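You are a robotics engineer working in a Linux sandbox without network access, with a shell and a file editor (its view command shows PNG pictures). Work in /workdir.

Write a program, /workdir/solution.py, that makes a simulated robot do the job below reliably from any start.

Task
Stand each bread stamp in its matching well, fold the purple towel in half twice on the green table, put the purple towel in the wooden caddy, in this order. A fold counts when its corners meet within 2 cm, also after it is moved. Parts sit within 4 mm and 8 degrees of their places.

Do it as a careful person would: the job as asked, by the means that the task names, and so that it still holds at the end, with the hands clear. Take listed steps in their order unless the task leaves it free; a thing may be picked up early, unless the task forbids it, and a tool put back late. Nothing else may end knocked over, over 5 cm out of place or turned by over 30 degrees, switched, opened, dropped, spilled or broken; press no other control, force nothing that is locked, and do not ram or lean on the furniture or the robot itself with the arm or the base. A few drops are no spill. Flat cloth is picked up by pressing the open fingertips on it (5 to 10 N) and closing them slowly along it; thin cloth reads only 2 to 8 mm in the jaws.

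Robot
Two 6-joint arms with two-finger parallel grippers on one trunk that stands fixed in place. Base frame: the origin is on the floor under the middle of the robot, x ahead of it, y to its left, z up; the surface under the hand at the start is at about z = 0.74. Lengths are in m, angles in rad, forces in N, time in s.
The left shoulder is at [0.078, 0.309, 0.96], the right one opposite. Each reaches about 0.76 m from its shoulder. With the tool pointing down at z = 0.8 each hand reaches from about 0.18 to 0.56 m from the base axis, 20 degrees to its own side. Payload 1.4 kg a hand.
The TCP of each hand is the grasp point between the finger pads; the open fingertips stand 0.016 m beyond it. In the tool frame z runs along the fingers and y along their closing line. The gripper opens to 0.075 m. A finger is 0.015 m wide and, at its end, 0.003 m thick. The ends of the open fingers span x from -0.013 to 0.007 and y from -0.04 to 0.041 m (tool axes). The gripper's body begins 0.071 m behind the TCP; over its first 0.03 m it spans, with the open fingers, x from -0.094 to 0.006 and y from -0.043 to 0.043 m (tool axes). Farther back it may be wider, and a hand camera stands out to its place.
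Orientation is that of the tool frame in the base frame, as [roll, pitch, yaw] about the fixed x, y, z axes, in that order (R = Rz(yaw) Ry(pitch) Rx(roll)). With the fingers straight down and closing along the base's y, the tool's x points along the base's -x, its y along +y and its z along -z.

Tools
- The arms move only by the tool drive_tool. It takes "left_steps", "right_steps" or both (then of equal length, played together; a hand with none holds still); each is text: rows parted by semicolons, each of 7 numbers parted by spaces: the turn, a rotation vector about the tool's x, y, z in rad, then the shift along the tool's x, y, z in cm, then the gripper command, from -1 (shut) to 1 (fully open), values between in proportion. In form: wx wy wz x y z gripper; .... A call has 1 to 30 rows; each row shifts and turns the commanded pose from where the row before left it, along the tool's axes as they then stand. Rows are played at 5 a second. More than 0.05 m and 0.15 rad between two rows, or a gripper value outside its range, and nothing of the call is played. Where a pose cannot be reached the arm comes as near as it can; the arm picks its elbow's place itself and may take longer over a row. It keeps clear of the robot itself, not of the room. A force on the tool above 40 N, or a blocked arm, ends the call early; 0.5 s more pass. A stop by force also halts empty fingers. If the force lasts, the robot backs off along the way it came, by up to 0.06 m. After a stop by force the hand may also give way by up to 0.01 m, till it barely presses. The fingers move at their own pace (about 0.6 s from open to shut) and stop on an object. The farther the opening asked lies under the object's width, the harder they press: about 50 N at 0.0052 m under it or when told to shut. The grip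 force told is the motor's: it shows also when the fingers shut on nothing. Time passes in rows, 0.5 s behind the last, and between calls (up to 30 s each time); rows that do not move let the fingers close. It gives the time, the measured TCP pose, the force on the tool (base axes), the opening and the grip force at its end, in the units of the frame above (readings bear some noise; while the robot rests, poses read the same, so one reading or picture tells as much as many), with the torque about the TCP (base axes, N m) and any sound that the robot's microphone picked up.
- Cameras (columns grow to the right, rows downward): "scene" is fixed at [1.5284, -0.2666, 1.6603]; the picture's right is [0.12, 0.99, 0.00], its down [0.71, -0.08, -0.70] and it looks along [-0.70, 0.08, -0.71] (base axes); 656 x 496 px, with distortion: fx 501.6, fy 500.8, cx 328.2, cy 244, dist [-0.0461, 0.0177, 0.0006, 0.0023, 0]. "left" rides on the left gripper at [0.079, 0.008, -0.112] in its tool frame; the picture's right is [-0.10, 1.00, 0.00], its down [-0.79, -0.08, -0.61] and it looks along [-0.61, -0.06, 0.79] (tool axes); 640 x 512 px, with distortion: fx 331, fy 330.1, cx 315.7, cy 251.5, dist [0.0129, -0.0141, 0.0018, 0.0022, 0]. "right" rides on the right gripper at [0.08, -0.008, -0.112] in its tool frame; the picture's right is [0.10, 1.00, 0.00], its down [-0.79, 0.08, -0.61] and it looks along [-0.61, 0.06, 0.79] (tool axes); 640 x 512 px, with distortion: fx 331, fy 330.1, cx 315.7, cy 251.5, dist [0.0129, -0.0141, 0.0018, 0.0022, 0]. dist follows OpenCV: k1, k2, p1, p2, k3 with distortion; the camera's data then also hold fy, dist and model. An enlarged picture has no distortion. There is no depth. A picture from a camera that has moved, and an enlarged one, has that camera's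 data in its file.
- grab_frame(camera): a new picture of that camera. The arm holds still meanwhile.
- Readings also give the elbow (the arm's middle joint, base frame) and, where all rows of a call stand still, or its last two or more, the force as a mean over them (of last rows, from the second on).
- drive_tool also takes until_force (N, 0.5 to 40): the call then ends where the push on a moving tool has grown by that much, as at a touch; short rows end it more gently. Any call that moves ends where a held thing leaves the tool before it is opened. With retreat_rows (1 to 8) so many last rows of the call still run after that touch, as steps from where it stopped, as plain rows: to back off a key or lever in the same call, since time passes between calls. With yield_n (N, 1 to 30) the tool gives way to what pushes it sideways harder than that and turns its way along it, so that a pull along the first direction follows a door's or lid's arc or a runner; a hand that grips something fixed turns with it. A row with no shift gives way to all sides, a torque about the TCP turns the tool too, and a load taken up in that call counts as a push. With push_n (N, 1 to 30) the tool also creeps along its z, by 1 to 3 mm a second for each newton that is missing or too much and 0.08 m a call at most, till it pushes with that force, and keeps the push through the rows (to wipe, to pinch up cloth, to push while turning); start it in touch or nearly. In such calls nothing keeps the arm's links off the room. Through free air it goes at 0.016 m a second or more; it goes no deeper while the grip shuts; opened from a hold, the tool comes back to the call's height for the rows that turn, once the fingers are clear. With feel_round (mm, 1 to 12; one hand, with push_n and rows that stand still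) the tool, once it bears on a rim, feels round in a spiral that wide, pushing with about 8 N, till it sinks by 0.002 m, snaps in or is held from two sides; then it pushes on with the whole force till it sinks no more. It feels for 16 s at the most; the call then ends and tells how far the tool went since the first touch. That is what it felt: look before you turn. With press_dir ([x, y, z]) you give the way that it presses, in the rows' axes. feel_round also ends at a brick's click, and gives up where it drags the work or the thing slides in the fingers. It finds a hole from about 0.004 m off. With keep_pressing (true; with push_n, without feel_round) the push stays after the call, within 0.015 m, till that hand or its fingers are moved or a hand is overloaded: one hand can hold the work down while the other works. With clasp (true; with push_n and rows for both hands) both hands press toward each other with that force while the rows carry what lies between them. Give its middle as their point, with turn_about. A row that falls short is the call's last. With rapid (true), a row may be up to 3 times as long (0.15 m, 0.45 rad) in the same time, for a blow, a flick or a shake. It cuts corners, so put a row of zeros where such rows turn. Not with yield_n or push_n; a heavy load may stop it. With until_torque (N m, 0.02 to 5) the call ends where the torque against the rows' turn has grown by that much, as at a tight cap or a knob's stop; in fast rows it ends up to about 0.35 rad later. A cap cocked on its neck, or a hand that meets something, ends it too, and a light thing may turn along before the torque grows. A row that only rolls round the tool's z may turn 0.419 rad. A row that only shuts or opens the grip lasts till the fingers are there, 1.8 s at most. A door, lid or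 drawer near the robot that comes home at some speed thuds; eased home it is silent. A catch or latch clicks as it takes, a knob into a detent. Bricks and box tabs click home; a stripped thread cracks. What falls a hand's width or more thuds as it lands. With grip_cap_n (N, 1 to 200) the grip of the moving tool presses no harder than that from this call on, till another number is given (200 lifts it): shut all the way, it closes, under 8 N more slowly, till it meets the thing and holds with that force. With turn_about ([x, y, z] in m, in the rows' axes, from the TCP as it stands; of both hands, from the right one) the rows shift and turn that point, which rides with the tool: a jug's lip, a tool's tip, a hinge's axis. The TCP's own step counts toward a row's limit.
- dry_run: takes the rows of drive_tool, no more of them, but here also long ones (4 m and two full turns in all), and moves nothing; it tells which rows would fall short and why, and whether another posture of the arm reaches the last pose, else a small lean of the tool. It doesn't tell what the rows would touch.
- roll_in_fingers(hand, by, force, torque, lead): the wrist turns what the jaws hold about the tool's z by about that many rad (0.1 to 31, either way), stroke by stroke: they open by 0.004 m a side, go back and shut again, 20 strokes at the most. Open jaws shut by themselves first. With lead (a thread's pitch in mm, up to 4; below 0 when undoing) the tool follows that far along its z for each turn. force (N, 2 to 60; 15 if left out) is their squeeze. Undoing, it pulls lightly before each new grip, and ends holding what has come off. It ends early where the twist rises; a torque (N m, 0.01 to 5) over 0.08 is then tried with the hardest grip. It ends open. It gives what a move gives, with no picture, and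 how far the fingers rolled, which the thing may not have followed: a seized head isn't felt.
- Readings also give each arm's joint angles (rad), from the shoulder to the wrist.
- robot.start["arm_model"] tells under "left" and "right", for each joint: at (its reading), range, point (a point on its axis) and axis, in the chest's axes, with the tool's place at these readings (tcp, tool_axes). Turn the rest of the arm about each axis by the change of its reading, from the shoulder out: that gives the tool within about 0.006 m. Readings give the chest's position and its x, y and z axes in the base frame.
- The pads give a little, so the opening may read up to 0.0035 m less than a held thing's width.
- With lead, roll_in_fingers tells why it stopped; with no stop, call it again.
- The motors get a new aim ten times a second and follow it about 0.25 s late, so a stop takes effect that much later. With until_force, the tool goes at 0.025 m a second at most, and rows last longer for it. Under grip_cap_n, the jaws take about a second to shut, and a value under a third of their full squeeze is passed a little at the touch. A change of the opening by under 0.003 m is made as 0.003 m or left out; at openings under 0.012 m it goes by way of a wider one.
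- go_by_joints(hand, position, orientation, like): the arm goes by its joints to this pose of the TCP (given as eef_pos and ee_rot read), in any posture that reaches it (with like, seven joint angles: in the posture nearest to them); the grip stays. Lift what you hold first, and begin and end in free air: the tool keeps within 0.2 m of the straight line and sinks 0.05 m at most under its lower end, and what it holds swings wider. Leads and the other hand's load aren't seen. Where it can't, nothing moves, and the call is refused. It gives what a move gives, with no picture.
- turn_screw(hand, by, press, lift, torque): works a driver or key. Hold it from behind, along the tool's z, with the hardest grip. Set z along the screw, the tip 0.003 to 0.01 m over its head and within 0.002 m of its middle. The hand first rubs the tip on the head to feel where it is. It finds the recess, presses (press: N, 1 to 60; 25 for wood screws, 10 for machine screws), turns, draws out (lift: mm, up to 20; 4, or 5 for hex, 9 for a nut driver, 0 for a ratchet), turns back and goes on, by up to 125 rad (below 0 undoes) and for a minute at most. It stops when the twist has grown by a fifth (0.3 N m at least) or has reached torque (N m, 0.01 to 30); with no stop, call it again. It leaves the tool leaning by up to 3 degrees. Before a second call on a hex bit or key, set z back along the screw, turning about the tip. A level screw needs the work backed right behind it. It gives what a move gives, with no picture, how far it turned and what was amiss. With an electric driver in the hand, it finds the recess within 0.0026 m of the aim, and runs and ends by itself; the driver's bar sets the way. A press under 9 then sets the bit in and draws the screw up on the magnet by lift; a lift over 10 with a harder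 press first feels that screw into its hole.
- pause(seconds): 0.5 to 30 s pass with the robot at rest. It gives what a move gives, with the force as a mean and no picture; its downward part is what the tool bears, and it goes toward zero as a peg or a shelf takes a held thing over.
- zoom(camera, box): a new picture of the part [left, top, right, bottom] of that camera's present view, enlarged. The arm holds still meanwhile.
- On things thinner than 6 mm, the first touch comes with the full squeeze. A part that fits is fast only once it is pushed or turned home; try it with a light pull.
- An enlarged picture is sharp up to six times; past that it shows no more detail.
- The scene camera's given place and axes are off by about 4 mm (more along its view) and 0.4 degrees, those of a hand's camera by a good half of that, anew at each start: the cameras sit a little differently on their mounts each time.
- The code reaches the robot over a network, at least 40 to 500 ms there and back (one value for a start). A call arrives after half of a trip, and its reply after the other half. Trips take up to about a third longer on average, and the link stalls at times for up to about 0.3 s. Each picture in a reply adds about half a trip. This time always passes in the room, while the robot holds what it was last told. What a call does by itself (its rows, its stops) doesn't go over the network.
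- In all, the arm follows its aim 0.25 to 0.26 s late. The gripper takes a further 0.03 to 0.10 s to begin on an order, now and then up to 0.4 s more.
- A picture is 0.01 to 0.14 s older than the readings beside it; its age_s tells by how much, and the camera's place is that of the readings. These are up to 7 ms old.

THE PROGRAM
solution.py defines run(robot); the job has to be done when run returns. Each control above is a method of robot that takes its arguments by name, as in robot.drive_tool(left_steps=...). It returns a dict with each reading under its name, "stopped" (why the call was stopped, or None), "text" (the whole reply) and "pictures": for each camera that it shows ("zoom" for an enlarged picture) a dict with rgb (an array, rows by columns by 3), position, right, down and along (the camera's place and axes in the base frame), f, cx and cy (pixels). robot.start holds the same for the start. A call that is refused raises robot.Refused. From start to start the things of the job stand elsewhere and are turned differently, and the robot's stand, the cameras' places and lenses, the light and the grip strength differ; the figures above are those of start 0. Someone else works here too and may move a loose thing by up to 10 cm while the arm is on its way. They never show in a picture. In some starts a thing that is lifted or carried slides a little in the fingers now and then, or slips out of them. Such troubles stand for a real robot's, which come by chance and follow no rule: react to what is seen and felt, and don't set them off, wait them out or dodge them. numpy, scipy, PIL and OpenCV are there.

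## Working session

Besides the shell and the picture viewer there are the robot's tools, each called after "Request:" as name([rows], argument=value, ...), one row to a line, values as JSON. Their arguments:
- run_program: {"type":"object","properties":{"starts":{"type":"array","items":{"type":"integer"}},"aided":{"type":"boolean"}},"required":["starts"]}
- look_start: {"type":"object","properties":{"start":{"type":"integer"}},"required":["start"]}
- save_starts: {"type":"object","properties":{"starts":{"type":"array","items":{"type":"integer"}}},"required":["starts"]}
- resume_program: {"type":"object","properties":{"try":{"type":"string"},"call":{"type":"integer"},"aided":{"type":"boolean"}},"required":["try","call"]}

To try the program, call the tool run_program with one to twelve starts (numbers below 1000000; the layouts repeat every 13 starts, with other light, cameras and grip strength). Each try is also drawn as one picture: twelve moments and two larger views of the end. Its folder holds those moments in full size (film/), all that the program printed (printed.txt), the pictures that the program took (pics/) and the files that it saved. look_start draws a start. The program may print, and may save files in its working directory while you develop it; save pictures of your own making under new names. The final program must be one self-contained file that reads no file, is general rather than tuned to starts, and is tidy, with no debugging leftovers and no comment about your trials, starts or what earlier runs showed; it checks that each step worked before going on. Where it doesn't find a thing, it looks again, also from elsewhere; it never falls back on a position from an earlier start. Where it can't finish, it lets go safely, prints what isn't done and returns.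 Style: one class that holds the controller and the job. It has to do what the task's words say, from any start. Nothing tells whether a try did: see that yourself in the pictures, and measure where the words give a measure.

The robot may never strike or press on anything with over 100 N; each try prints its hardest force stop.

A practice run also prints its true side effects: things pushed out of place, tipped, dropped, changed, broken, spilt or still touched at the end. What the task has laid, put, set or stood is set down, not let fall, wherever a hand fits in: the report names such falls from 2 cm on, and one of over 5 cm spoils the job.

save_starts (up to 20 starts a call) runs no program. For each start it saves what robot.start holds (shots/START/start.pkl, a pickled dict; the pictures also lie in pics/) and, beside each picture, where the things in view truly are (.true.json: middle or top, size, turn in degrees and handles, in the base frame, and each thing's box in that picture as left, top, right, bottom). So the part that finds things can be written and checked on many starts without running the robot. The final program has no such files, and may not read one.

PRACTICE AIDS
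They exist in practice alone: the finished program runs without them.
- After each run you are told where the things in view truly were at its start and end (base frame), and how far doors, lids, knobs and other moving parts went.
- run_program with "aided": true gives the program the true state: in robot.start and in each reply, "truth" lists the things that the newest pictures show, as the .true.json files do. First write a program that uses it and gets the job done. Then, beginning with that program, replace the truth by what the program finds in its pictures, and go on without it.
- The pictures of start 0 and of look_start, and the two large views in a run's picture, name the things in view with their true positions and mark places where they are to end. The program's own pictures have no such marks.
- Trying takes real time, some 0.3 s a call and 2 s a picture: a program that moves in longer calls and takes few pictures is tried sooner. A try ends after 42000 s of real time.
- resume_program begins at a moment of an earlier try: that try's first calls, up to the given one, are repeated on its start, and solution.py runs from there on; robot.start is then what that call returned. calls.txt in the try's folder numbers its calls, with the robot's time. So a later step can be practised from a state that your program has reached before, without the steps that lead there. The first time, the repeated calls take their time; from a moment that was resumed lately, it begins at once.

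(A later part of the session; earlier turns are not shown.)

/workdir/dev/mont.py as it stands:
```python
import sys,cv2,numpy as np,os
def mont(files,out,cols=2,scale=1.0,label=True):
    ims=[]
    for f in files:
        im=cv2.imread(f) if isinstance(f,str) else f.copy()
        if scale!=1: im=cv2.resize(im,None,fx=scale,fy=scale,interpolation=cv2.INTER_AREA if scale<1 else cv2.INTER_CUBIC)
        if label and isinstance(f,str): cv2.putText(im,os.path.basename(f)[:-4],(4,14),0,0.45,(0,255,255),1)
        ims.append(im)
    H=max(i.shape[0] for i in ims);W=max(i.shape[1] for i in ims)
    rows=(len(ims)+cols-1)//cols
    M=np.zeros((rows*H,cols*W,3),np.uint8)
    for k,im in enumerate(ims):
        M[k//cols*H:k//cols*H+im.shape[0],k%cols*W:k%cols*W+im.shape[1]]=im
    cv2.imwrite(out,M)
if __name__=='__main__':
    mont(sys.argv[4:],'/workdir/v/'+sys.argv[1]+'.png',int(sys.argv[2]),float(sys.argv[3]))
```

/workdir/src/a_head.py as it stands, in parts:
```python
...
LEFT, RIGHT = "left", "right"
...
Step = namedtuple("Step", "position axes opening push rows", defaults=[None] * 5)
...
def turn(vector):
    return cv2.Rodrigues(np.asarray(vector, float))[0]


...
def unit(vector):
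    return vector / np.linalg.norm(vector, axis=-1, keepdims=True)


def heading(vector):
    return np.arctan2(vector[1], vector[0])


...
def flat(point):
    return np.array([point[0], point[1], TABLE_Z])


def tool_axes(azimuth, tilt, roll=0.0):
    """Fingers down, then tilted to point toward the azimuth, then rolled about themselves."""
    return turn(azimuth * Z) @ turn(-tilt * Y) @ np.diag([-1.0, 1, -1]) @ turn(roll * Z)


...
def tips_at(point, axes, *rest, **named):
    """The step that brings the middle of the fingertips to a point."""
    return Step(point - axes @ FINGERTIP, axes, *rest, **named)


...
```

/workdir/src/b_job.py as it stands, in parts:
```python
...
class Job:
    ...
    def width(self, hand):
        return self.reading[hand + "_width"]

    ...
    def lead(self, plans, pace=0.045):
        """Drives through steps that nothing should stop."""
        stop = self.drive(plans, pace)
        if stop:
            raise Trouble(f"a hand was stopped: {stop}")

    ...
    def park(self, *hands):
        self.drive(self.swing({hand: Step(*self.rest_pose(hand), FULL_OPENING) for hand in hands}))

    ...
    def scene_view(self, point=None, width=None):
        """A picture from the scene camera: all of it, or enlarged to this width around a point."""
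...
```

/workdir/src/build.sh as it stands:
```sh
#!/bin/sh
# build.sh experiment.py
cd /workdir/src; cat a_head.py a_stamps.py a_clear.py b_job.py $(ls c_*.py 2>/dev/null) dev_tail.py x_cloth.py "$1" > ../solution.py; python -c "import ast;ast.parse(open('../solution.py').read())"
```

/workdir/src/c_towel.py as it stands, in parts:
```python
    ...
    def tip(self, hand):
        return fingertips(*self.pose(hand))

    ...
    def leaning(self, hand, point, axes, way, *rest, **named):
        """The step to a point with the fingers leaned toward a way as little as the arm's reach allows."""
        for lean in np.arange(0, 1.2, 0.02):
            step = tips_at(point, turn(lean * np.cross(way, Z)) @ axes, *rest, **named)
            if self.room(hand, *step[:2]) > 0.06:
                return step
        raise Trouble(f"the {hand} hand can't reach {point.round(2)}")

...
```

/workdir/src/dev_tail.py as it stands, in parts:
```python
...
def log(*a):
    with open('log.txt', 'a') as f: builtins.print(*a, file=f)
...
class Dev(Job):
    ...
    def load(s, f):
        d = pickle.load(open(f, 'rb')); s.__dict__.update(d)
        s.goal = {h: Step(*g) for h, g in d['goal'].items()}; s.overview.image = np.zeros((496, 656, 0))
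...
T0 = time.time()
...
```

```bash
cd /workdir; cat src/c_a_stamps.py src/c_b_stamps.py
```

```text
    # ---- planning the moves of the stamps

    def bodies(self, without=None):
        return [self.caddy, self.board] + [stamp for kind, stamp in self.stamps.items() if kind != without]

    def well(self, kind):
        return placed(self.caddy, WELLS[kind])

    def in_well(self, stamp):
        miss = stamp.t - self.well(stamp.kind)
        return np.hypot(*miss[:2]) < 0.008 and abs(miss[2]) < 0.008 and stamp.R[2, 2] > 0.985

    def pose_costs(self, positions, axes, opening, bodies):
        """How tight, in reach and in space, these poses of the left hand are, along with the ways to and from them."""
        shifts = 0 * Z, 0.03 * Z, 0.03 * backing(axes), HOVER * backing(axes)
        room, gap = np.min([self.room(LEFT, positions + shift, axes) for shift in shifts], 0), np.full(len(axes), 0.02)
        for shift in shifts:
            open_ = (room > 0.03) & (gap > 0.003)
            gap[open_] = np.minimum(gap[open_], hand_gaps((positions + shift)[open_], axes[open_], opening, bodies))
        return np.where((room > 0.03) & (gap > 0.003), 4 * (0.25 - room).clip(0) + 150 * (0.011 - gap).clip(0), np.inf)

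    def grasps(self, stamp):
        """The ways to take a stamp, cheapest first: of each sort, tilt and side the best. A firm one suits to stand it up."""
        way, stands = stamp.R[:, 2], stamp.R[2, 2] > 0.7
        angles = np.array(list(product(np.radians(np.arange(-35, 65, 3)), np.arange(36) * np.pi / 18)))
        level_axes = np.array([tool_axes(heading(way) + azimuth, tilt) for tilt, azimuth in angles])
        sorts = [(0, 0.066, 0, 0, 0.048, True)]  # cost, place along the stamp and along the fingers, roll about the stamp, opening, firm
        if not stands:
            wide = min(FULL_OPENING, 2 * HEAD_RADIUS[stamp.kind] + 0.02)
            sorts += [(0.3, 0.052, 0, 0, 0.048, True), (0.3, 0.066, 0, 0, 0.07, False), (1, 0.018, 0, 0, wide, False)]
            sorts += [(cost, along, 0.007, roll, wide, False) for cost, along in ((2, 0.018), (4, 0.011)) for roll in (0, 0.4, -0.4)]
        floor, found = stamp.t[2] + lowest_point(stamp.kind, way), []
        for cost, along, depth, roll, opening, firm in sorts:
            axes = (axes_along(way) if stands else turn(roll * way)) @ level_axes
            positions, skew = placed(stamp, along * Z) - axes @ [-0.003 + 0.7 * depth, 0, depth], abs(np.arcsin(axes[:, :, 1] @ way))
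            lowest = floor + 0.002 - 0.016 * axes[:, 2, 2] + abs(axes[:, 2, :2]) @ [0.008, opening / 2]
            positions[:, 2] = np.maximum(positions[:, 2], lowest)
            some = np.flatnonzero(skew < (0.01 if firm else 0.9 if along > 0.03 else 0.4))
            slant = np.arccos(-axes[some, :, 2] @ way) if firm and not stands else angles[some, 0]
            costs = cost + 2 * skew[some] + 0.8 * abs(slant - 0.35) + self.pose_costs(positions[some], axes[some], opening, self.bodies())
            groups = angles[some, 0] + 10 * (not stands) * (np.cos(angles[some, 1]) > 0)
            for group in set(groups[costs < np.inf]):
                best = np.where(groups == group, costs, np.inf).argmin()
                found.append(Record(cost=costs[best], step=Step(positions[some[best]], axes[some[best]], opening), firm=firm, along=along))
        return sorted(found, key=lambda grasp: grasp.cost)

    def placings(self, stamp, step, goals, upright):
        """The cheapest ways to set a stamp, held as by this step, on one of the goals: standing, or else lying."""
        way = stamp.R[:, 2]
        wanted = Z if upright else resting_way(stamp.kind, heading(way))
        spins = np.array([turn(angle * Z) for angle in np.arange(-18, 18) * np.pi / 18] * len(goals))
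        turns, goals = spins @ axes_along(wanted) @ axes_along(way).T, np.repeat(goals, 36, 0)
        origins = goals - 0.046 * turns @ way * [1, 1, 0] - lowest_point(stamp.kind, wanted) * Z
        positions, axes = origins + turns @ (step.position - stamp.t), turns @ step.axes
        costs = self.pose_costs(positions, axes, step.opening, self.bodies(stamp.kind))
        costs += 0.15 * abs(self.joints(LEFT, positions, axes) - self.joints(LEFT, *step[:2])).max(1)
        if not upright:  # lying across the way from the shoulder, and not far from it, a stamp is easily stood up
            out = goals - flat(shoulder(LEFT))
            costs += 10 * abs(np.linalg.norm(out, axis=1) - 0.42) + abs((unit(out) * (turns @ way)).sum(1))
        return [Record(cost=costs[i], step=Step(positions[i], axes[i], 0.0), goal=goals[i], stamp=stamp_body(stamp.kind, turns[i] @ stamp.R, origins[i]))
                for i in np.argsort(costs)[:6] if costs[i] < np.inf]

    def free_spots(self, kind):
        """Places on the table, left of the caddy, with room for a stamp and the hand."""
        spots = table_grid(self.table_corner + [0.22, TABLE_LENGTH - 0.25, 0], (0.15, 0.18), 0.03, 0).reshape(-1, 3)
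        rings = spots[:, None] + np.array([reach * level(angle) + height * Z for reach in (0, 0.025, 0.05) for angle in range(6) for height in (0.008, 0.02)])
        spots = spots[gaps(rings, self.bodies(kind)).min(1) > 0.006]
        return spots[np.argsort(abs(np.linalg.norm(spots - flat(shoulder(LEFT)), axis=1) - 0.42))[:12]]

    def standing_move(self, stamp, goals):
        """The cheapest move that stands a stamp on one of the goals, or None."""
        best = None
        for grasp in self.grasps(stamp):
            if grasp.firm and (best is None or grasp.cost < best.cost):
                for placing in self.placings(stamp, grasp.step, goals, True)[:1]:
                    if best is None or grasp.cost + placing.cost < best.cost:
                        best = Record(cost=grasp.cost + placing.cost, stamp=stamp, grasp=grasp, goals=placing.goal[None], upright=True)
        return best

    def fetching_move(self, stamp, spots):
        """The move that lays a stamp where it can best be stood up, or None."""
        choices = [(grasp.cost + placing.cost, grasp, placing) for grasp in self.grasps(stamp)[:8]
                   for placing in self.placings(stamp, grasp.step, spots, False)[:1]]
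        for cost, grasp, placing in sorted(choices, key=lambda choice: choice[0]):
            return Record(cost=cost, stamp=stamp, grasp=grasp, goals=spots, upright=False)
        return None

    def move_for(self, stamp, stage):
        """A stamp's move into its well (stage 0), to stand on the table (1) or to lie within easy reach (2)."""
        goals = self.free_spots(stamp.kind) if stage else self.well(stamp.kind)[None]
        move = len(goals) and (self.fetching_move if stage == 2 else self.standing_move)(stamp, goals)
        if move:
            move.stage = stage
            move.cost += 2 * stage - 0.15 * stamp.kind
        return move

    def next_move(self, stamps):
        """The best move among these stamps; the far wells come first, as nearer stamps would hide them."""
        moves = []
        for stage in range(3):
            if min([move.cost for move in moves], default=np.inf) > 2 * stage:
                moves += filter(None, [self.move_for(stamp, stage) for stamp in stamps if stage < 2 or stamp.R[2, 2] <= 0.7])
        if not moves:
            raise Trouble("there is no way to take the " + " or the ".join(STAMP_NAMES[stamp.kind] for stamp in stamps) + " stamp")
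        return min(moves, key=lambda move: move.cost)

    # ---- handling the stamps

    def follow_caddy(self, scene):
        """Follows the caddy, and the stamps in it, to where a view from the scene camera shows it; returns how far that is."""
        old, moved, seated = self.caddy, Record(**vars(self.caddy)), self.seated()
        shift, score = best_shift(scene, moved, 60, seated)
        if score > 1.2 * best_shift(scene, moved, 2, seated)[1]:
            moved.t = on_level(scene, project(scene, moved.t) + shift, TABLE_Z)
        fit = align_flat([scene], moved, others=seated)
        self.note(caddy_share=fit.share, moved=moved.t - self.caddy.t, shift=shift, score=score)
        if fit.share < 0.35:
            self.find_caddy()
        elif np.linalg.norm(moved.t - old.t) > 0.002:
            self.caddy = moved
        self.stamps.update({stamp.kind: self.in_its_well(stamp.kind) for stamp in seated})
        return np.linalg.norm(self.caddy.t - old.t)

    def in_its_well(self, kind):
        return stamp_body(kind, np.eye(3), self.well(kind))

    def seated(self):
        return [stamp for stamp in self.stamps.values() if self.in_well(stamp)]

    def survey(self):
        """Finds the caddy, the board and every stamp, looking from more sides while one is missing."""
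        middle, seated = placed(self.caddy, np.array([0.04, 0.17, 0.03])), [stamp.kind for stamp in self.seated()]
        views = [self.scene_view(middle, 0.78)]
        self.follow_caddy(views[0])
        self.stamps, self.board = {}, board_body(*find_rectangle(views[0], (BOARD, WHITE, WOOD), (0.16, 0.04), TABLE_Z + 0.01, [self.caddy]))
        align_flat(views, self.board, others=[self.caddy])

        def on_table(points):
            return (points[:, 0] > self.table_corner[0] - 0.02) & (abs(points - middle) < [0.38, 0.4, 1]).all(1)

        def beside_caddy(points):
            return on_table(points) & ~covers(self.caddy, points)

        for point, swerve, allowed in ((self.board.t - 0.04 * Y, 1.2, beside_caddy), (self.well(WHITE), 1.2, on_table), (middle, -0.6, on_table)):
            views.append(self.look_at(LEFT, flat(point) + 0.03 * Z, 0.36, 0.4, swerve=swerve))
            self.fix_view(views[-1], [self.in_its_well(kind) for kind in seated])
            for kind in (RED, BLUE, GREEN, WHITE, YELLOW):
                if kind not in self.stamps:
                    at_home = self.in_its_well(kind)
                    score = score_stamp(views, at_home, self.bodies(), (3, 2)) + 0.1 * (kind in seated)
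                    stamp = find_stamp(views, kind, self.bodies(), allowed)
                    self.note(kind=kind, score=stamp.score, seated=score, off=at_home.t - self.well(kind))
                    if score > max(0.12, 0.5 * stamp.score) and self.in_well(at_home):
                        self.stamps[kind] = self.in_its_well(kind)
                    elif stamp.score > 0.3:
                        let_rest(views, stamp, self.bodies())
                        self.stamps[kind] = stamp
            if len(self.stamps) == len(WELLS):
                break

    def fix_view(self, view, others=()):
        """Corrects the camera of a hand's picture by the caddy; returns whether that is seen well enough."""
        axes, origin = view.R, view.t
        fit = align_camera(view, self.caddy, 12, (0.015, 0.003), others)
        self.note(caddy=fit.share, count=fit.count, values=fit.values)
        if fit.share < 0.5 or fit.count < 100:
            view.R, view.t = axes, origin
        return view.t is not origin

    def go(self, *steps, pace=0.035):
        self.lead({LEFT: steps}, pace)

    def settle(self, step, back, within):
        """Brings the tool to a step from a little way back, till it truly rests there.

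        The soft joints stop short by their friction, but alike each time that they come the same way.
        """
        for tries in range(4):
            self.go(step._replace(position=step.position + back, rows=2), step, pace=0.015)
            (position, axes), goal = self.pose(LEFT), self.goal[LEFT]
            miss = (position - goal.position) * [1, 1, 0.4]
            if tries == 3 or np.linalg.norm(miss) + 0.05 * np.linalg.norm(turn_between(axes, goal.axes)) < within:
                return
            self.trim[LEFT] = self.trim[LEFT] + (0.9 - 0.15 * tries) * (self.joints(LEFT, *goal[:2]) - self.joints(LEFT, position, axes)).clip(-0.04, 0.04)

    def raised(self, step, rise, hand=LEFT):
        """The step moved up, and toward the shoulder as far as the arm's reach asks for."""
        inward = unit(flat(shoulder(hand)) - flat(step.position))
        positions = step.position + rise * (Z + np.arange(0, 2, 0.1)[:, None] * inward)
        return step._replace(position=positions[(self.room(hand, positions, step.axes) > 0.02).argmax()])

    def travel(self, hand, end):
        """Leads a hand, with the stamp that it may hold, to a step by the lowest way that keeps clear."""
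        self.trim[hand], start = np.zeros(6), self.goal[hand]
        end = end._replace(opening=start.opening if end.opening is None else end.opening, push=0.0)
        bodies, routes = self.bodies(self.held and self.held.kind), []
        for top in min(start.position[2], end.position[2]) + np.arange(0.01, 0.2, 0.02):
            up, down = (self.raised(step, max(0, top - step.position[2]), hand) for step in (start, end))
            corners = [start, up, *self.sweep(hand, up, down), end]
            poses = [between(*pair, part) for pair in zip(corners, corners[1:]) for part in np.linspace(0, 1, 7)[1:]]
            positions, axes = np.array([pose.position for pose in poses]), np.array([pose.axes for pose in poses])
            gap = hand_gaps(positions, axes, end.opening if self.held is None else self.width(hand), bodies)
            if self.held:
                gap = np.minimum(gap, gaps(positions[:, None] + stamp_points(self.held) @ axes.transpose(0, 2, 1), bodies).min(1))
            away = np.minimum(*(np.linalg.norm(positions - step.position, axis=1) for step in (start, end)))
            lack = (np.minimum(0.014, 0.3 * away) - gap).max() + 10 * max(0, -self.room(hand, positions, axes).min())
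            routes.append((max(lack, 0) + 0.001 * top, corners))
            if lack <= 0:
                break
        self.note(routes=len(routes), lack=lack)
        self.lead({hand: min(routes, key=lambda route: route[0])[1][1:]}, 0.028 if self.held else 0.04)

    def see_held(self, view):
        """Notes how the stamp sits in the hand, from a picture; returns it as it hangs in the room."""
        pose, others, fits = self.pose(LEFT), self.bodies(self.held.kind), []
        for swing, slide in product((0, 0.2, -0.2, 0.45, -0.45), (0, 0.008, -0.008, 0.017)):
            stamp = carried(self.held, HAND, (pose[0], pose[1] @ turn(swing * Y)))
            stamp.t = stamp.t - slide * stamp.R[:, 2]
            fit = align_stamp([view], stamp, others, (10, 5, 3, 2), 0.002, 0.1)
            fits.append((fit.share * (fit.count > 25) - 0.1 * abs(swing) - 3 * abs(slide), stamp))
            if fits[0][0] > 0.4:
                break
        share, stamp = max(fits, key=lambda fit: fit[0])
        self.note(held=share, first=fits[0][0], count=fit.count)
        if share < 0.2 or self.width(LEFT) < 0.012:
            raise Trouble(f"the {STAMP_NAMES[stamp.kind]} stamp is not seen in the hand")
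        self.held = carried(stamp, pose, HAND)
        return stamp

    def take(self, stamp, grasp):
        """Looks at a stamp from close by, grips it where it is now and lifts it."""
        step, others = grasp.step, self.bodies(stamp.kind)
        self.travel(LEFT, step._replace(position=step.position + HOVER * backing(step.axes)))
        view, seen = self.hand_view(LEFT), stamp_body(stamp.kind, stamp.R, stamp.t)
        seen.t = seen.t + view.R[:, :2] @ best_shift(view, seen, 20, others)[0] / view.K[0, 0] * np.linalg.norm(seen.t - view.t)
        fit = align_stamp([view], seen, others, (6, 4, 2), 0.002, [0.01, 0.01, 0.05])
        self.note(seen=fit.share, count=fit.count, shift=seen.t - stamp.t, way=seen.R[:, 2])
        if fit.share < 0.35 or seen.R[:, 2] @ stamp.R[:, 2] < 0.97:
            raise Trouble(f"the {STAMP_NAMES[stamp.kind]} stamp is not where it was")
        self.stamps[stamp.kind] = seen
        spin = turn(np.cross(stamp.R[:, 2], seen.R[:, 2]))
        position, axes = seen.t + spin @ (step.position - stamp.t), spin @ step.axes
        self.settle(Step(position + 0.012 * backing(axes), axes), 0.03 * backing(axes), 0.003)
        self.go(Step(position - 0.002 * Z))
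        self.held = carried(seen, self.pose(LEFT), HAND)
        self.held.t[1] -= placed(self.held, grasp.along * Z)[1]
        self.go(Step(opening=0.0), Step(rows=1))
        if self.width(LEFT) < 0.012:
            self.held = None
            raise Trouble(f"the fingers missed the {STAMP_NAMES[stamp.kind]} stamp")
        self.trim[LEFT] = np.zeros(6)
        self.go(self.raised(self.goal[LEFT], 0.035), pace=0.018)

    def put(self, goals, upright, opening):
        """Carries the stamp over one of the goals, aims it there by the hand's picture and sets it down."""
        stamp = self.see_held(self.hand_view(LEFT)) if upright else carried(self.held, HAND, self.pose(LEFT))
        placings = self.placings(stamp, Step(*self.pose(LEFT), opening), goals, upright)
        if not placings:
            raise Trouble(f"the {STAMP_NAMES[stamp.kind]} stamp sits badly in the hand")
        step, goal, into_well = placings[0].step, placings[0].goal, covers(self.caddy, placings[0].goal)
        rise = 0.023 if into_well else 0.008
        self.travel(LEFT, self.raised(step, rise + 0.012))
        for _ in range(5):
            position, axes = self.pose(LEFT)
            if upright:
                view, up = self.hand_view(LEFT), Z
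                stamp = self.see_held(view)
                if into_well:
                    goal, up = self.see_well(view, stamp)
                spin = turn(np.cross(stamp.R[:, 2], up))
                step = Step(goal + spin @ (position - stamp.t), spin @ axes)
                self.note(fix=step.position + rise * Z - position, spin=turn_between(axes, step.axes))
            self.settle(step._replace(position=step.position + rise * Z), 0.02 * Z, 0.0013 if into_well else 0.004)
            if np.linalg.norm(turn_between(axes, step.axes)) < 0.12:
                self.go(Step(step.position + 0.004 * Z), Step(step.position - 0.004 * Z), pace=0.008)
                self.note(over=self.pose(LEFT)[0] - step.position)
                if self.pose(LEFT)[0][2] < step.position[2] + 0.007:
                    return self.release(opening)
                self.go(self.raised(step, rise + 0.015))
        raise Trouble(f"the {STAMP_NAMES[stamp.kind]} stamp does not go down at its place")

    def see_well(self, view, stamp):
        """The bottom of a stamp's well and the way up from it, as seen from the hand that holds the stamp."""
        fixed = Record(**vars(view))
        if not self.fix_view(fixed, [stamp, *self.bodies(stamp.kind)[1:]]):
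            raise Trouble("the caddy is not where it was")
        caddy = carried(self.caddy, (fixed.t, fixed.R), (view.t, view.R))
        return placed(caddy, WELLS[stamp.kind]), caddy.R[:, 2]

    def release(self, opening):
        """Lets go of the stamp, backs off and checks that it stays as it was set."""
        stamp, (position, axes) = carried(self.held, HAND, self.pose(LEFT)), self.goal[LEFT][:2]
        kind, into_well = stamp.kind, np.linalg.norm(stamp.t - self.well(stamp.kind)) < 0.015
        self.stamps[kind], self.held = self.in_its_well(kind) if into_well else stamp, None
        self.go(Step(opening=opening), Step(position + 0.03 * backing(axes)), Step(position + HOVER * backing(axes)), pace=0.018)
        view, stamp, others = self.hand_view(LEFT), Record(**vars(self.stamps[kind])), self.bodies(kind)
        if into_well:
            self.fix_view(view, self.bodies()[1:])
        fit = align_stamp([view], stamp, others, (10, 5, 3, 2), 0.002, 0.05)
        self.note(left=fit.share, count=fit.count, values=fit.values, well=stamp.t - self.well(kind))
        if fit.share < 0.35 or into_well and not self.in_well(stamp):
            raise Trouble(f"the {STAMP_NAMES[kind]} stamp did not stay as it was set")
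        if not into_well:
            let_rest([view], stamp, others)
            self.stamps[kind] = stamp

    def clear_left_hand(self):
        """Sets down what the left hand may still hold, opens it and lifts it clear."""
        for upright in (True, False):
            if self.held and self.width(LEFT) > 0.012:
                with suppress(Trouble):
                    self.put(self.free_spots(self.held.kind), upright, 0.06)
        if self.held and self.width(LEFT) > 0.012:
            height = stamp_points(carried(self.held, HAND, self.pose(LEFT)))[:, 2].min() - TABLE_Z
            with suppress(Trouble):
                self.drive({LEFT: [Step(self.goal[LEFT].position - height * Z)]}, until_force=8)
        self.held, self.trim[LEFT], step = None, np.zeros(6), self.goal[LEFT]
        steps = [Step(opening=max(0.048, step.opening))]
        if step.position[2] < TABLE_Z + 0.12:
            step = self.raised(step._replace(position=step.position - 0.025 * step.axes[:, 2], opening=None, push=0.0), 0.025)
            steps += [step, self.raised(step, max(0, TABLE_Z + 0.19 - step.position[2]))]
        with suppress(Trouble):
            self.drive({LEFT: steps}, 0.025)

    def stand_stamps(self):
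        """Brings every stamp into its well, and looks at all of them again after a mishap and at the end."""
        for _ in range(4):
            try:
                self.survey()
                if len(self.seated()) == len(WELLS):
                    return self.park(LEFT)
                for _ in range(12):
                    waiting = [stamp for stamp in self.stamps.values() if not self.in_well(stamp)]
                    if waiting:
                        move = self.next_move(waiting)
                        self.take(move.stamp, move.grasp)
                        self.put(move.goals, move.upright, move.grasp.step.opening)
            except Trouble as trouble:
                print(f"Looking again: {trouble}.")
            self.clear_left_hand()
        raise Trouble("not every stamp stands in its well")
```

```bash
cd /workdir; cat src/dev_tail.py; for f in src/e6*.py src/st.sh src/last.sh; do echo "## $f"; cat $f; done; cat runs/087_start1/printed.txt | cut -c1-260; cat runs/087_start1/calls.txt | cut -c1-100 | tail -45
```

```text
import builtins, os, pickle, time
np.set_printoptions(precision=4, suppress=True, linewidth=170)
def log(*a):
    with open('log.txt', 'a') as f: builtins.print(*a, file=f)
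def things(r): return {t['name'] + ('_top' if 'top' in t else ''): t for t in r.get('truth', [])}
def start_no(): return int(os.getcwd().split('start')[-1].split('_')[0])
class Spy:
    def __init__(s, robot): s.r = robot; s.start = robot.start; s.Refused = robot.Refused; s.truth = things(robot.start); s.n = 0; s.pics = []
    def __getattr__(s, name):
        def call(**kw):
            r = getattr(s.r, name)(**kw); s.n += 1; s.truth.update(things(r)); s.last = r
            x = [l for l in r['text'].split('\n') if not l.startswith(('left_', 'right_', 'chest', 'clock', 'left joints', 'right joints'))]
            if any(x) and name == "drive_tool": log('  TEXT', s.n, ' '.join(x)[:300])
            if 'out of reach' in r['text']: log('  ROWS', {k: str(v)[:300] for k, v in kw.items()}, r['text'])
            return r
        return call
class Dev(Job):
    def __init__(s, robot):
        super().__init__(Spy(robot))
    def drive(s, *a, **k):
        r = super().drive(*a, **k)
        if s.overview is not None: s.save()
        return r
    def show(s, *hands, tag=''):
        for h in hands:
            p, R = s.pose(h); g, G = s.goal[h][:2]
            dq = joints_of(h, *s.read_pose(h))[0] - joints_of(h, *s.aim[h])[0]
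            log(tag, '#%d' % s.robot.n, h[0], 't', s.reading['clock'], p, 'err', ((p - g) * 1000).round(1), np.degrees(G @ turn_between(G, R)).round(1), 'dq', (dq * 1000).round(), 'F', s.reading[h + '_force'], 'w', s.width(h), s.reading[h + '_grip_force'])
    def towel(s, tag=''):
        t = s.robot.truth['purple towel']
        C = np.array(t['own_corners']); D = np.linalg.norm(C[:, None] - C[None], axis=2)
        u = unit((np.array(t['centre']) - C.mean(0)) * [1, 1, 0]); a = turn(0.62 * Z) @ u; rel = (C[:3] - C[3]) @ np.array([a, np.cross(a, Z), Z]).T
        if D.max() < 0.09: log('TOWEL', tag, '#%d' % s.robot.n, 'at', C[3].round(3), 'loop,closed,up', *(rel * 1000).round().astype(int), 'max', round(D.max() * 1000), 'top', t['top_z'], 'open', t['lies_open'])
        else: log('TOWEL', tag, '#%d' % s.robot.n, C.round(3).tolist(), '1-0, 2-3', *((C[[1, 2]] - C[[0, 3]]) * 1000).round().astype(int), 'top', t['top_z'], 'open', t['lies_open'])
        return C
    def save(s, name='state.pkl'):
        pickle.dump({k: v for k, v in s.__dict__.items() if k not in ('robot', 'reading', 'fit_log') and not k.startswith('overview')} | dict(goal={h: tuple(g) for h, g in s.goal.items()}, overview=Record(K=s.overview.K, R=s.overview.R, t=s.overview.t, image=np.zeros((*s.overview.image.shape[:2], 0)))), open('%03d_' % s.robot.n + name, 'wb'))
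    def load(s, f):
        d = pickle.load(open(f, 'rb')); s.__dict__.update(d)
        s.goal = {h: Step(*g) for h, g in d['goal'].items()}; s.overview.image = np.zeros((496, 656, 0))
    def z(s, p, w=0.6, tag=''):
        s.scene_view(np.array(p, float), w); return s.towel(tag)

def dry(j, plans):
    aim, goal = dict(j.aim), dict(j.goal)
    k = {h + '_steps': ';'.join(j.row_to(h, s._replace(opening=0.0)) for s in plans[h]) for h in plans}
    j.aim, j.goal = aim, goal
    return j.robot.dry_run(**k)
Dev.note = lambda s, **k: log('  note', '#%d' % s.robot.n, ' '.join(f'{a} {np.round(b, 4)}' for a, b in k.items()))
def _peek(s, p, tag, w=0.4):
    s.z(p, w, tag); log('    widths', s.width(LEFT), s.width(RIGHT))
Dev.peek = _peek
def _find_folded(s, *a, **k):
    P = Job.find_folded(s, *a, **k); s.towel('seen'); s.save(); return P
Dev.find_folded = _find_folded
def _bodies(s, without=None): return Job.bodies(s, without) + getattr(s, 'virtual', [])
Dev.bodies = _bodies
def fake_stamps(s):
    s.stamps = {}; s.virtual = [s.in_its_well(k) for k in range(5)]; s.board = board_body(s.caddy.R, placed(s.caddy, np.array([0.02, 0.21, 0])))
def _find_towel(s):
    T = Job.find_towel(s); C = s.towel('flat'); log('   found', T.middle, C.mean(0), heading(T.across), T.whole); return T
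Dev.find_towel = _find_towel
def _calibrate(s):
    Job.calibrate(s); s.off = s.caddy.t - s.robot.truth['wooden caddy']['centre']; s.off[2] = 0; s.save()
    log('CAL off', s.off, 'yaw', heading(s.caddy.R[:, 0]), 'corner', s.table_corner, 'chi', (s.fit_log.fun[39:] ** 2).mean().round(2), len(s.fit_log.fun), *[(s.error[h] * 1000).round().astype(int) for h in SIDE])
Dev.calibrate = _calibrate
def true_mid(s, kind):
    t = s.robot.truth.get(STAMP_NAMES[kind] + ' bread stamp')
    return (np.array(t['centre']) + s.off, t['tilt']) if t else (np.zeros(3), None)
def report(s, tag, stamp):
    c, tilt = true_mid(s, stamp.kind)
    log('   ', tag, '#%d' % s.robot.n, 't', s.reading['clock'], 'kind', stamp.kind, 'est-true', ((placed(stamp, 0.046 * Z) - c) * 1000).round(1), 'tilt', round(np.degrees(np.arccos(min(1, stamp.R[2, 2]))), 1), tilt, 'true-well', ((c - 0.046 * Z - s.well(stamp.kind)) * 1000).round(1), 'w', s.width(LEFT))
def keep(s, view, tag):
    v = Record(**{k: x for k, x in vars(view).items() if k not in ('chance', 'image')}, rgb=np.uint8(view.image.clip(0, 255).round()))
    pickle.dump(dict(view=v, truth=dict(s.robot.truth), off=getattr(s, 'off', None), caddy=s.caddy, board=s.board, stamps=s.stamps, held=s.held, pose=s.pose(LEFT), corner=s.table_corner), open('%03d_%s.view' % (s.robot.n, tag), 'wb'))
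    return view
Dev.hand_view = lambda s, hand: keep(s, Job.hand_view(s, hand), hand)
Dev.scene_view = lambda s, *a: keep(s, Job.scene_view(s, *a), 'scene')
def _survey(s):
    Job.survey(s); b = s.robot.truth['stamp board']
    log('SURVEY board', ((s.board.t - b['centre'] - s.off) * 1000).round(1), np.degrees(heading(s.board.R[:, 0])).round(1), b['yaw'] - 90)
    for st in s.stamps.values(): report(s, 'found', st)
    s.save()
Dev.survey = _survey
def _see_held(s, view, *a):
    st = Job.see_held(s, view, *a); report(s, 'held', st); return st
Dev.see_held = _see_held
def desc(A):
    az = heading(A[:, 1]) - np.pi / 2; return 'az %d tilt %d' % ((np.degrees(az) + 180) % 360 - 180, np.degrees(np.arctan2(A[:, 2] @ level(az), -A[2, 2])))
def _take(s, stamp, grasp):
    log('TAKE #%d' % s.robot.n, stamp.kind, 'cost %.2f' % grasp.cost, grasp.along, desc(grasp.step.axes), 'real %d' % (time.time() - T0)); Job.take(s, stamp, grasp)
Dev.take = _take
def _release(s, opening):
    k = s.held.kind; log('    release', desc(s.goal[LEFT].axes))
    try: Job.release(s, opening)
    finally:
        if k in s.stamps: report(s, 'SET', s.stamps[k])
    s.save()
Dev.release = _release
T0 = time.time()
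def print(*a): log('PRINT', *a); builtins.print(*a)
def _settle(s, *a, **k):
    n = s.robot.n; Job.settle(s, *a, **k); log('    settle', s.robot.n - n, ((s.pose(LEFT)[0] - s.goal[LEFT].position) * 1000).round(1))
Dev.settle = _settle
Dev.peek_hand = lambda s, tag: s.hand_view(LEFT) if getattr(s, 'verbose', 0) else None
## src/e63.py
def run(robot):
    j = Dev(robot); j.load('/workdir/runs/065_start0/034_state.pkl'); fake_stamps(j)
    j.fold_across()
    j.place_packet(placed(j.caddy, np.array([-0.035, -0.31, 0])), turn(0.55 * Z) @ j.caddy.R[:, 1])
    log('real', time.time() - T0)
## src/e64.py
RISE = 0.006
def run(robot):
    j = Dev(robot); j.load('/workdir/runs/084_start0/026_state.pkl')
    def inside(x, y): return placed(j.caddy, np.array([x, y, 0]))
    p = j.find_folded(inside(-0.035, -0.31), j.loop, 0.45); gap = 0.06
    side = border_of(p.points, p.middle + 0.06 * p.along, p.across)
    edge = border_of(p.points, side - 0.025 * p.across, p.along, 0.01)
    axes = tool_axes(heading(p.along) + np.pi / 2, 0)
    j.travel(j.reaching(LEFT, edge - 0.03 * p.along + 0.03 * p.across + 0.08 * Z, axes, gap))
    edge2 = border_of(towel_points(j.hand_view(LEFT), edge, 0.01), edge, p.along, 0.01); j.note(edge=edge, edge2=edge2, side=side)
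    spot = edge2 + (0.01 - gap / 2) * p.along
    j.note(room=[j.room(LEFT, *tips_at(spot - a * p.along + 0.012 * Z, turn(l * np.cross(-p.along, Z)) @ axes)[:2]) for a, l in ((0, 0.1), (0.03, 0.2))])
    bite = j.pinch({LEFT: spot}, {LEFT: axes}, gap, -p.along, RISE)[LEFT]; j.peek(bite - 0.06 * Y, 'pinched', 0.35)
    axes = j.goal[LEFT].axes; whole = np.pi / 2 + heading(j.caddy.R[:, 1]) - heading(p.along)
    def at(p, h, part, *r, **k): return j.reaching(LEFT, p + h * Z, turn(part * whole * Z) @ axes, *r, **k)
    j.drive({LEFT: [at(bite, 0.02, 0, push=0, rows=2), at(bite + 0.01 * Y, 0.055, 0), at(inside(-0.025, -0.16), 0.065, 0)]}, pace=0.025); j.peek(inside(0, -0.22), 'up')
    j.drive({LEFT: [at(inside(-0.01, -0.08), 0.06, 0), at(inside(0.005, -0.01), 0.04, 0.2)]}, pace=0.025); j.peek(inside(0, -0.1), 'in')
    j.drive({LEFT: [at(inside(-0.02, 0.02), 0.03, 0.6), at(inside(-0.07, 0.022), 0.022, 1)]}, pace=0.02); j.peek(inside(0, -0.06), 'turned')
    j.drive({LEFT: [Step(opening=0.03, rows=2), Step(rows=1), at(inside(-0.07, 0.0), 0.15, 1)]})
    j.park(LEFT)
    goal = inside(0, -0.034); want = -j.caddy.R[:, 0]; guess = level(2.7)
    for k in range(3):
        p = j.find_folded(goal, guess, 0.5, 0.012); j.note(length=p.length, breadth=p.breadth, miss=p.middle - goal, ang=heading(p.along))
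        if np.linalg.norm(p.middle - goal) < 0.008 and p.along @ want > 0.997: break
        angle = heading(turn(-heading(p.along) * Z) @ want)
        j.slide(LEFT, np.array([p.middle, goal]) + 0.011 * Z, [0, 1.05 * angle], 7); guess = want
    log('real', time.time() - T0)
## src/e65.py
def run(robot):
    j = Dev(robot); j.load('/workdir/runs/085_start0/006_state.pkl')
    log(robot.start['text'])
    nxt = pickle.load(open('/workdir/runs/085_start0/007_state.pkl', 'rb'))
    g = Step(*nxt['goal'][LEFT]); log(j.goal[LEFT], g)
    old = j.robot.r.drive_tool
    class R:
        def __getattr__(s, n): return getattr(robot, n)
        def drive_tool(s, **k):
            r = robot.drive_tool(**k); log('ROWS', k); log('\n'.join(l for l in r['text'].split('\n') if not l.startswith('right'))); return r
    j.robot.r = R()
    j.drive({LEFT: [Step(push=4), g._replace(rows=3)]}); log('tip', j.tip(LEFT)); j.peek(j.tip(LEFT), 'a', 0.25)
    j.reading = j.robot.pause(seconds=1); log('tip', j.tip(LEFT))
    j.drive({LEFT: [Step(rows=1)]}); log('tip', j.tip(LEFT)); j.peek(j.tip(LEFT), 'a', 0.25)
## src/e66.py
def run(robot):
    j = Dev(robot); j.calibrate(); fake_stamps(j)
    for step in (j.fold_lengthwise, j.fold_across, j.stow_towel):
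        log('=====', step.__name__, j.robot.n, 'real', round(time.time() - T0)); step()
    log('real', time.time() - T0)
## src/e67.py
def run(robot):
    j = Dev(robot); j.load('/workdir/runs/085_start0/001_state.pkl'); fake_stamps(j)
    import time
    t=time.time(); j.find_packet(j.in_caddy(-0.05,-0.3)); log(time.time()-t); t=time.time()
    m = j.table_corner + [0.1, 0.06, 0]; goal = j.in_caddy(-0.05, -0.305); inside = m + 0.11 * Y
    j.slide(RIGHT, np.array([m, inside, (inside + goal) / 2, goal]) + 0.003 * Z, [0, 0, 0.3, 0.6], 6);  log(time.time()-t); t=time.time()
    j.slide(LEFT, np.array([j.in_caddy(0,-0.03), j.in_caddy(0,-0.034)]) + 0.011 * Z, [0, 0.2], 7);  log(time.time()-t); t=time.time()
    j.follow_caddy(j.scene_view(j.well(WHITE), 0.55));  log(time.time()-t); t=time.time()
## src/st.sh
#!/bin/sh
cd /workdir; date; for d in $(ls -d runs/* | tail -${1:-1}); do echo "== $d $(tail -n 1 $d/calls.txt)"; grep -v "${SKIP:-routes\|values}" $d/log.txt | sed 's/  */ /g' | cut -c1-170; grep -A30 Traceback $d/printed.txt | grep -v '\^\|~~' | cut -c1-160 | tail -7; done
## src/last.sh
#!/bin/sh
# last.sh N cols scale [runs]: logs of the last runs, and their last N pictures in v/a.png (v/b.png ...)
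cd /workdir; date; set -- "${1:-6}" "${2:-3}" "${3:-0.8}" "${4:-1}"; names="a b c d e f g h i j k l"
for d in $(ls -d runs/* | tail -$4); do n=${names%% *}; names=${names#* }
echo "== $n $d last call $(tail -n 1 $d/calls.txt)"; grep -v "${SKIP:-note.*lag}" $d/log.txt | cut -c1-230; grep -A22 Traceback $d/printed.txt | grep -v '\^\|~~' | cut -c1-160 | tail -7; python dev/mont.py $n $2 $3 $(ls $d/pics/*.png | tail -$1); done
Traceback (most recent call last):
  File "solution.py", line 1633, in run
    log('=====', step.__name__, j.robot.n, 'real', round(time.time() - T0)); step()
                                                                             ~~~~^^
  File "solution.py", line 1513, in stow_towel
    self.draw_in()
    ~~~~~~~~~~~~^^
  File "solution.py", line 1498, in draw_in
    self.go(held(self.in_caddy(x, y, height)), pace=0.02)
            ~~~~^^^^^^^^^^^^^^^^^^^^^^^^^^^^^
  File "solution.py", line 1492, in held
    return self.reaching(LEFT, point, turn(part * angle * Z) @ axes, *rest, **named)
           ~~~~~~~~~~~~~^^^^^^^^^^^^^^^^^^^^^^^^^^^^^^^^^^^^^^^^^^^^^^^^^^^^^^^^^^^^
  File "solution.py", line 1243, in reaching
    return self.leaning(hand, point, axes, unit(flat(point) - flat(shoulder(hand))), *rest, **named)
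           ~~~~~~~~~~~~^^^^^^^^^^^^^^^^^^^^^^^^^^^^^^^^^^^^^^^^^^^^^^^^^^^^^^^^^^^^^^^^^^^^^^^^^^^^^
  File "solution.py", line 1240, in leaning
    raise Trouble(f"the {hand} hand can't reach {point.round(2)}")
<run_path>.Trouble: the left hand can't reach [0.46 0.13 0.81]
23 54.2 s grab_frame
24 55.0 s grab_frame
25 57.1 s drive_tool
26 59.1 s drive_tool
27 61.8 s drive_tool
28 64.5 s drive_tool
29 69.1 s drive_tool
30 73.7 s drive_tool
31 78.3 s drive_tool
32 78.8 s zoom
33 79.6 s zoom
34 83.9 s drive_tool
35 88.4 s drive_tool
36 91.6 s drive_tool
37 92.1 s zoom
38 96.3 s drive_tool
39 96.8 s grab_frame
40 99.2 s drive_tool
41 101.0 s drive_tool
42 102.7 s drive_tool
43 104.5 s drive_tool
44 106.8 s drive_tool
45 112.5 s drive_tool
46 114.2 s drive_tool
47 116.9 s drive_tool
48 119.5 s drive_tool
49 120.1 s zoom
50 121.0 s zoom
51 124.7 s drive_tool
52 130.8 s drive_tool
53 135.0 s drive_tool
54 135.6 s zoom
55 143.0 s drive_tool
56 143.5 s grab_frame
57 145.9 s drive_tool
58 148.0 s drive_tool
59 150.0 s drive_tool
60 151.8 s drive_tool
61 153.8 s drive_tool
62 155.6 s drive_tool
63 156.1 s zoom
64 158.4 s drive_tool
65 158.9 s zoom
66 160.9 s drive_tool
67 161.4 s zoom
```

```bash
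cd /workdir; cat runs/087_start1/log.txt | cut -c1-250; ls runs/087_start1/pics; cat runs/087_start3/log.txt | cut -c1-250
```

```text
CAL off [0.0001 0.0003 0.    ] yaw 0.005965465932554325 corner [ 0.2681 -0.5317  0.74  ] chi 0.28 83 [  1   0   0 -15  -2  35  -5   2   0   1   1   2   0   0   0] [ -1   2   2  37 -14  59  10  -3  -2  -1   0  -3   1   0  -2]
===== fold_lengthwise 20 real 108
TOWEL flat #21 [[0.595, -0.039, 0.741], [0.278, -0.057, 0.742], [0.301, -0.518, 0.741], [0.618, -0.5, 0.741]] 1-0, 2-3 [-317  -18    1] [-317  -18    0] top 0.742 open 1.0
   found [ 0.4508 -0.2797  0.74  ] [ 0.448  -0.2785  0.7413] 0.05372847512431519 True
  note #23 shift [-0.005 -0.004  0.   ] score 0.9222999811172485
  note #24 shift [-0.002  0.005  0.   ] score 0.9027000069618225
  note #25 misses [[ 0.0017  0.0019  0.    ]
 [-0.0046 -0.0016  0.    ]]
  note #26 misses [[-0.0002 -0.      0.    ]
 [ 0.001  -0.002   0.    ]]
  note #27 lag 0.012 z 0.7464
  note #27 lag 0.012 z 0.738
  note #28 off [[-0.0022 -0.0004  0.    ]
 [-0.0017  0.0018  0.    ]] w [0.0021 0.0021] grip [33.9 34.2]
  note #29 w [0.0021 0.0021] grip [34.8 34.4]
TOWEL seen #32 [[0.292, 0.012, 0.741], [0.284, 0.007, 0.743], [0.285, -0.453, 0.743], [0.283, -0.445, 0.741]] 1-0, 2-3 [-8 -5  2] [ 2 -8  2] top 0.756 open 0.52
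===== fold_across 32 real 257
TOWEL seen #33 [[0.292, 0.012, 0.741], [0.284, 0.007, 0.743], [0.285, -0.453, 0.743], [0.283, -0.445, 0.741]] 1-0, 2-3 [-8 -5  2] [ 2 -8  2] top 0.756 open 0.52
  note #33 length 0.471 breadth 0.163 corner [0.2857 0.0047 0.74  ] tail [0.4596 0.0072 0.    ] angle 1.5708 overhang -0.0767
  note #33 slide [ 0.  0. -1.] jaws [1. 0. 0.] shift [ 0.0155 -0.1427  0.    ] angle 0.0
  note #33 routes 1 lack -0.006
  note #35 routes 1 lack -0.006
TOWEL seen #37 [[0.303, -0.127, 0.741], [0.295, -0.133, 0.744], [0.301, -0.547, 0.688], [0.301, -0.541, 0.69]] 1-0, 2-3 [-8 -6  3] [ 0 -6 -2] top 0.756 open 0.47
  note #37 length 0.421 breadth 0.172 corner [ 0.2979 -0.1345  0.74  ] tail [0.4596 0.0072 0.    ] angle 1.5708 overhang 0.0625
  note #37 routes 1 lack -0.006
  note #40 misses [[-0.0008  0.0006  0.    ]]
  note #41 lag 0.0036 z 0.7391
  note #42 lag 0.0028 z 0.739
  note #43 lag -0.0027 z 0.7398
  note #44 off [[ 0.0036 -0.0059  0.    ]] w [0.0036] grip [35.3]
  note #44 corner [ 0.2979 -0.1345  0.74  ] close [ 0.2979 -0.1322  0.74  ] bite [ 0.3733 -0.1798  0.74  ] tail [ 0.304  -0.5942  0.74  ] end [ 0.3603 -0.5545  0.74  ]
  note #45 trail [ 0.0011 -0.0002  0.    ] z 0.774
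  note #46 miss [0.0004 0.0003 0.009 ] w 0.0034
TOWEL seen #49 at [ 0.309 -0.53   0.642] loop,closed,up [-22 -11  23] [-20 -18  16] [-8  5 -3] max 34 top 0.762 open 0.18
===== stow_towel 49 real 406
TOWEL seen #50 at [ 0.309 -0.53   0.642] loop,closed,up [-22 -11  23] [-20 -18  16] [-8  5 -3] max 34 top 0.762 open 0.18
  note #50 length 0.1586 breadth 0.2004 miss [-0.0605 -0.4065  0.    ] angle 0.5478
  note #50 slide [ 0.  0. -1.] jaws [0.4646 0.8855 0.    ] shift [0.0605 0.4065 0.    ] angle 0.6026
  note #50 routes 1 lack -0.006
  note #52 routes 1 lack -0.006
TOWEL seen #54 at [ 0.45  -0.241  0.741] loop,closed,up [ 22 -21   2] [ 16 -23   0] [-1 -1  2] max 30 top 0.761 open 0.28
  note #54 length 0.2512 breadth 0.1818 miss [0.0059 0.0045 0.    ] angle -0.0985
  note #54 routes 1 lack -0.006
  note #56 edge [0.3911 0.0169 0.74  ] close [0.3978 0.0086 0.74  ] side [-0.0003 -0.0002  0.    ]
  note #57 misses [[-0.0023  0.0024  0.    ]]
  note #58 lag 0.0044 z 0.7434
  note #59 lag 0.0058 z 0.7426
  note #60 lag -0.0092 z 0.7427
  note #61 off [[ 0.0072 -0.0036  0.    ]] w [0.0109] grip [32.6]
TOWEL up #63 at [ 0.436 -0.243  0.741] loop,closed,up [ 27 -18   3] [ 17 -21   0] [-2 -1  2] max 33 top 0.818 open 0.26
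    widths 0.0107 0.0749
  note #65 caddy_share 0.868 moved [ 0.0001 -0.      0.    ] shift [0 0] score 0.8553000092506409
  note #67 caddy_share 0.8172 moved [ 0.0001 -0.      0.    ] shift [0 0] score 0.8216000199317932
000_left.json
000_left.png
000_right.json
000_right.png
000_scene.json
000_scene.png
002_scene.json
002_scene.png
003_zoom.json
003_zoom.png
004_right.json
004_right.png
007_right.json
007_right.png
009_right.json
009_right.png
012_right.json
012_right.png
015_left.json
015_left.png
017_left.json
017_left.png
020_left.json
020_left.png
023_left.json
023_left.png
025_scene.json
025_scene.png
026_zoom.json
026_zoom.png
029_left.json
029_left.png
030_right.json
030_right.png
041_zoom.json
041_zoom.png
043_zoom.json
043_zoom.png
049_zoom.json
049_zoom.png
051_right.json
051_right.png
065_zoom.json
065_zoom.png
066_zoom.json
066_zoom.png
071_zoom.json
071_zoom.png
074_left.json
074_left.png
082_zoom.json
082_zoom.png
084_zoom.json
084_zoom.png
087_zoom.json
087_zoom.png
CAL off [ 0.0003 -0.0011  0.    ] yaw 0.0005199495344604005 corner [ 0.3183 -0.4831  0.74  ] chi 0.25 83 [  0  -1   1  19 -21  17   4   3  -1  -1   1   1   0   1   1] [  0   0   0 -20 -17 -30  -4  -2   1   0   1  -1   3   0   4]
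===== fold_lengthwise 20 real 95
TOWEL flat #21 [[0.656, -0.088, 0.741], [0.342, -0.045, 0.742], [0.288, -0.501, 0.713], [0.589, -0.495, 0.679]] 1-0, 2-3 [-314   43    1] [-301   -6   34] top 0.745 open 0.95
   found [ 0.4766 -0.3032  0.74  ] [ 0.4688 -0.2823  0.7188] -0.09732338580395465 False
  note #21 slide [ 0.  0. -1.] jaws [0.0972 0.9953 0.    ] shift [-0.0663  0.1278  0.    ] angle 0
  note #21 routes 1 lack -0.006
  note #23 routes 1 lack -0.006
TOWEL flat #25 [[0.591, 0.028, 0.741], [0.304, 0.092, 0.708], [0.312, -0.355, 0.607], [0.49, -0.423, 0.741]] 1-0, 2-3 [-287   64  -33] [-178   68 -134] top 0.747 open 0.78
   found [ 0.3855 -0.165   0.74  ] [ 0.4243 -0.1645  0.6993] -0.21511859797705424 True
  note #27 shift [-0.004 -0.002  0.   ] score 0.9394999742507935
  note #28 shift [0.002 0.002 0.   ] score 0.9154999852180481
  note #29 misses [[ 0.0003 -0.0007  0.    ]
 [-0.0018 -0.0007  0.    ]]
  note #30 lag 0.0122 z 0.7421
  note #30 lag 0.012 z 0.7403
  note #31 off [[ 0.0004 -0.0007  0.    ]
 [-0.0017 -0.0005  0.    ]] w [0.0019 0.0019] grip [50.1 50.4]
  note #32 w [0.0019 0.0019] grip [49.9 50.1]
```

```bash
cd /workdir; cat > src/e68.py <<'EOF'
def raw(j, tag, p):
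    j.scene_view(np.array(p, float), 0.42); t = j.robot.truth['purple towel']; C = np.array(t['own_corners'])
    log(tag, '#%d' % j.robot.n, 'tip', (j.tip(RIGHT) * 1000).round(), *(C * 1000).round().astype(int), 'top', t['top_z'], 'w', j.width(RIGHT))
def run(robot):
    j = Dev(robot); j.load('/workdir/runs/087_start1/044_state.pkl'); self = j
    corner, close, bite, tail = (flat(p) for p in ([0.2979, -0.1345], [0.2979, -0.1322], [0.3733, -0.1798], [0.304, -0.5942]))
    along = unit(corner - tail); across = np.cross(along, Z); axes = tool_axes(heading(across), 0)
    end = bite + tail - corner + (2 * (close - bite) @ along - 0.012) * along - 0.018 * across
    span = (bite - end) @ along; P = [0.38, -0.42, 0.76]
    def laid(back, height, lean, *rest, **named):
        return self.leaning(RIGHT, end + back * along + height * Z, turn(lean * across) @ tool_axes(heading(across), 0.1), X, *rest, **named)
    raw(j, 'pinched', [0.38, -0.25, 0.76])
    for tag, steps in (('up', [tips_at(bite + 0.02 * Z, axes, push=0, rows=2), laid(span - 0.05, 0.08, 0), laid(span - 0.14, 0.14, 0.1)]),
                       ('over', [laid(0.13, 0.125, 0.2)]), ('down', [laid(0.06, 0.06, 0.2)]), ('near', [laid(0.03, 0.033, 0.17, rows=2)]),
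                       ('laid', [laid(0, 0.008, 0.15, rows=3)]), ('open', [Step(opening=0.04, rows=2), Step(rows=2)]), ('off', [laid(-0.01, 0.1, 0)])):
        self.lead({RIGHT: steps}, 0.025); raw(j, tag, P)
    self.park(RIGHT); raw(j, 'parked', P)
    log('real', time.time() - T0)
EOF
sh src/build.sh e68.py
```

```text
(no output)
```

Request:
resume_program(try="087_start1", call=44, aided=true)

```text
start 1: the program ran to its end; ended at 136 s after 17 calls; force stops 0; side effects: none; picture: runs/088_start1/film.png
truly, at the start (base frame, m): wooden caddy middle [0.47, 0.19, 0.755], turned 90.0 degrees; smallest bread stamp middle [0.485, 0.365, 0.796], turned 10.0 degrees; small bread stamp middle [0.645, 0.518, 0.755], turned 162.0 degrees; medium bread stamp middle [0.356, 0.4, 0.796], turned 90.0 degrees; large bread stamp middle [0.46, 0.422, 0.796], turned 12.0 degrees; largest bread stamp middle [0.56, 0.421, 0.796], turned -45.0 degrees; purple towel middle [0.446, -0.283, 0.741], its own corners [[0.595, -0.039, 0.741], [0.278, -0.057, 0.742], [0.301, -0.518, 0.741], [0.618, -0.5, 0.741]], 100% lying open; green table top [0.67, 0.07, 0.74], turned 90.0 degrees; wooden caddy top [0.47, 0.154, 0.748], turned 90.0 degrees; stamp board middle [0.49, 0.4, 0.745], turned 90.0 degrees
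truly, at the end (base frame, m): wooden caddy middle [0.47, 0.19, 0.755], turned 90.0 degrees; smallest bread stamp middle [0.485, 0.365, 0.796], turned 10.0 degrees; small bread stamp middle [0.645, 0.518, 0.755], turned 162.0 degrees; medium bread stamp middle [0.356, 0.4, 0.796], turned 90.0 degrees; large bread stamp middle [0.46, 0.422, 0.796], turned 12.0 degrees; largest bread stamp middle [0.56, 0.421, 0.796], turned -45.0 degrees; purple towel middle [0.366, -0.497, 0.725], its own corners [[0.294, -0.546, 0.667], [0.287, -0.543, 0.662], [0.312, -0.54, 0.637], [0.31, -0.531, 0.641]], 19% lying open; green table top [0.67, 0.07, 0.74], turned 90.0 degrees; wooden caddy top [0.47, 0.154, 0.748], turned 90.0 degrees; stamp board middle [0.49, 0.4, 0.745], turned 90.0 degrees
truly, parts that move: noodle machine crank turns from 0 (shut) to 360 (open) degrees: -0 at the start, -0 to -0 on the way, -0 at the end
```

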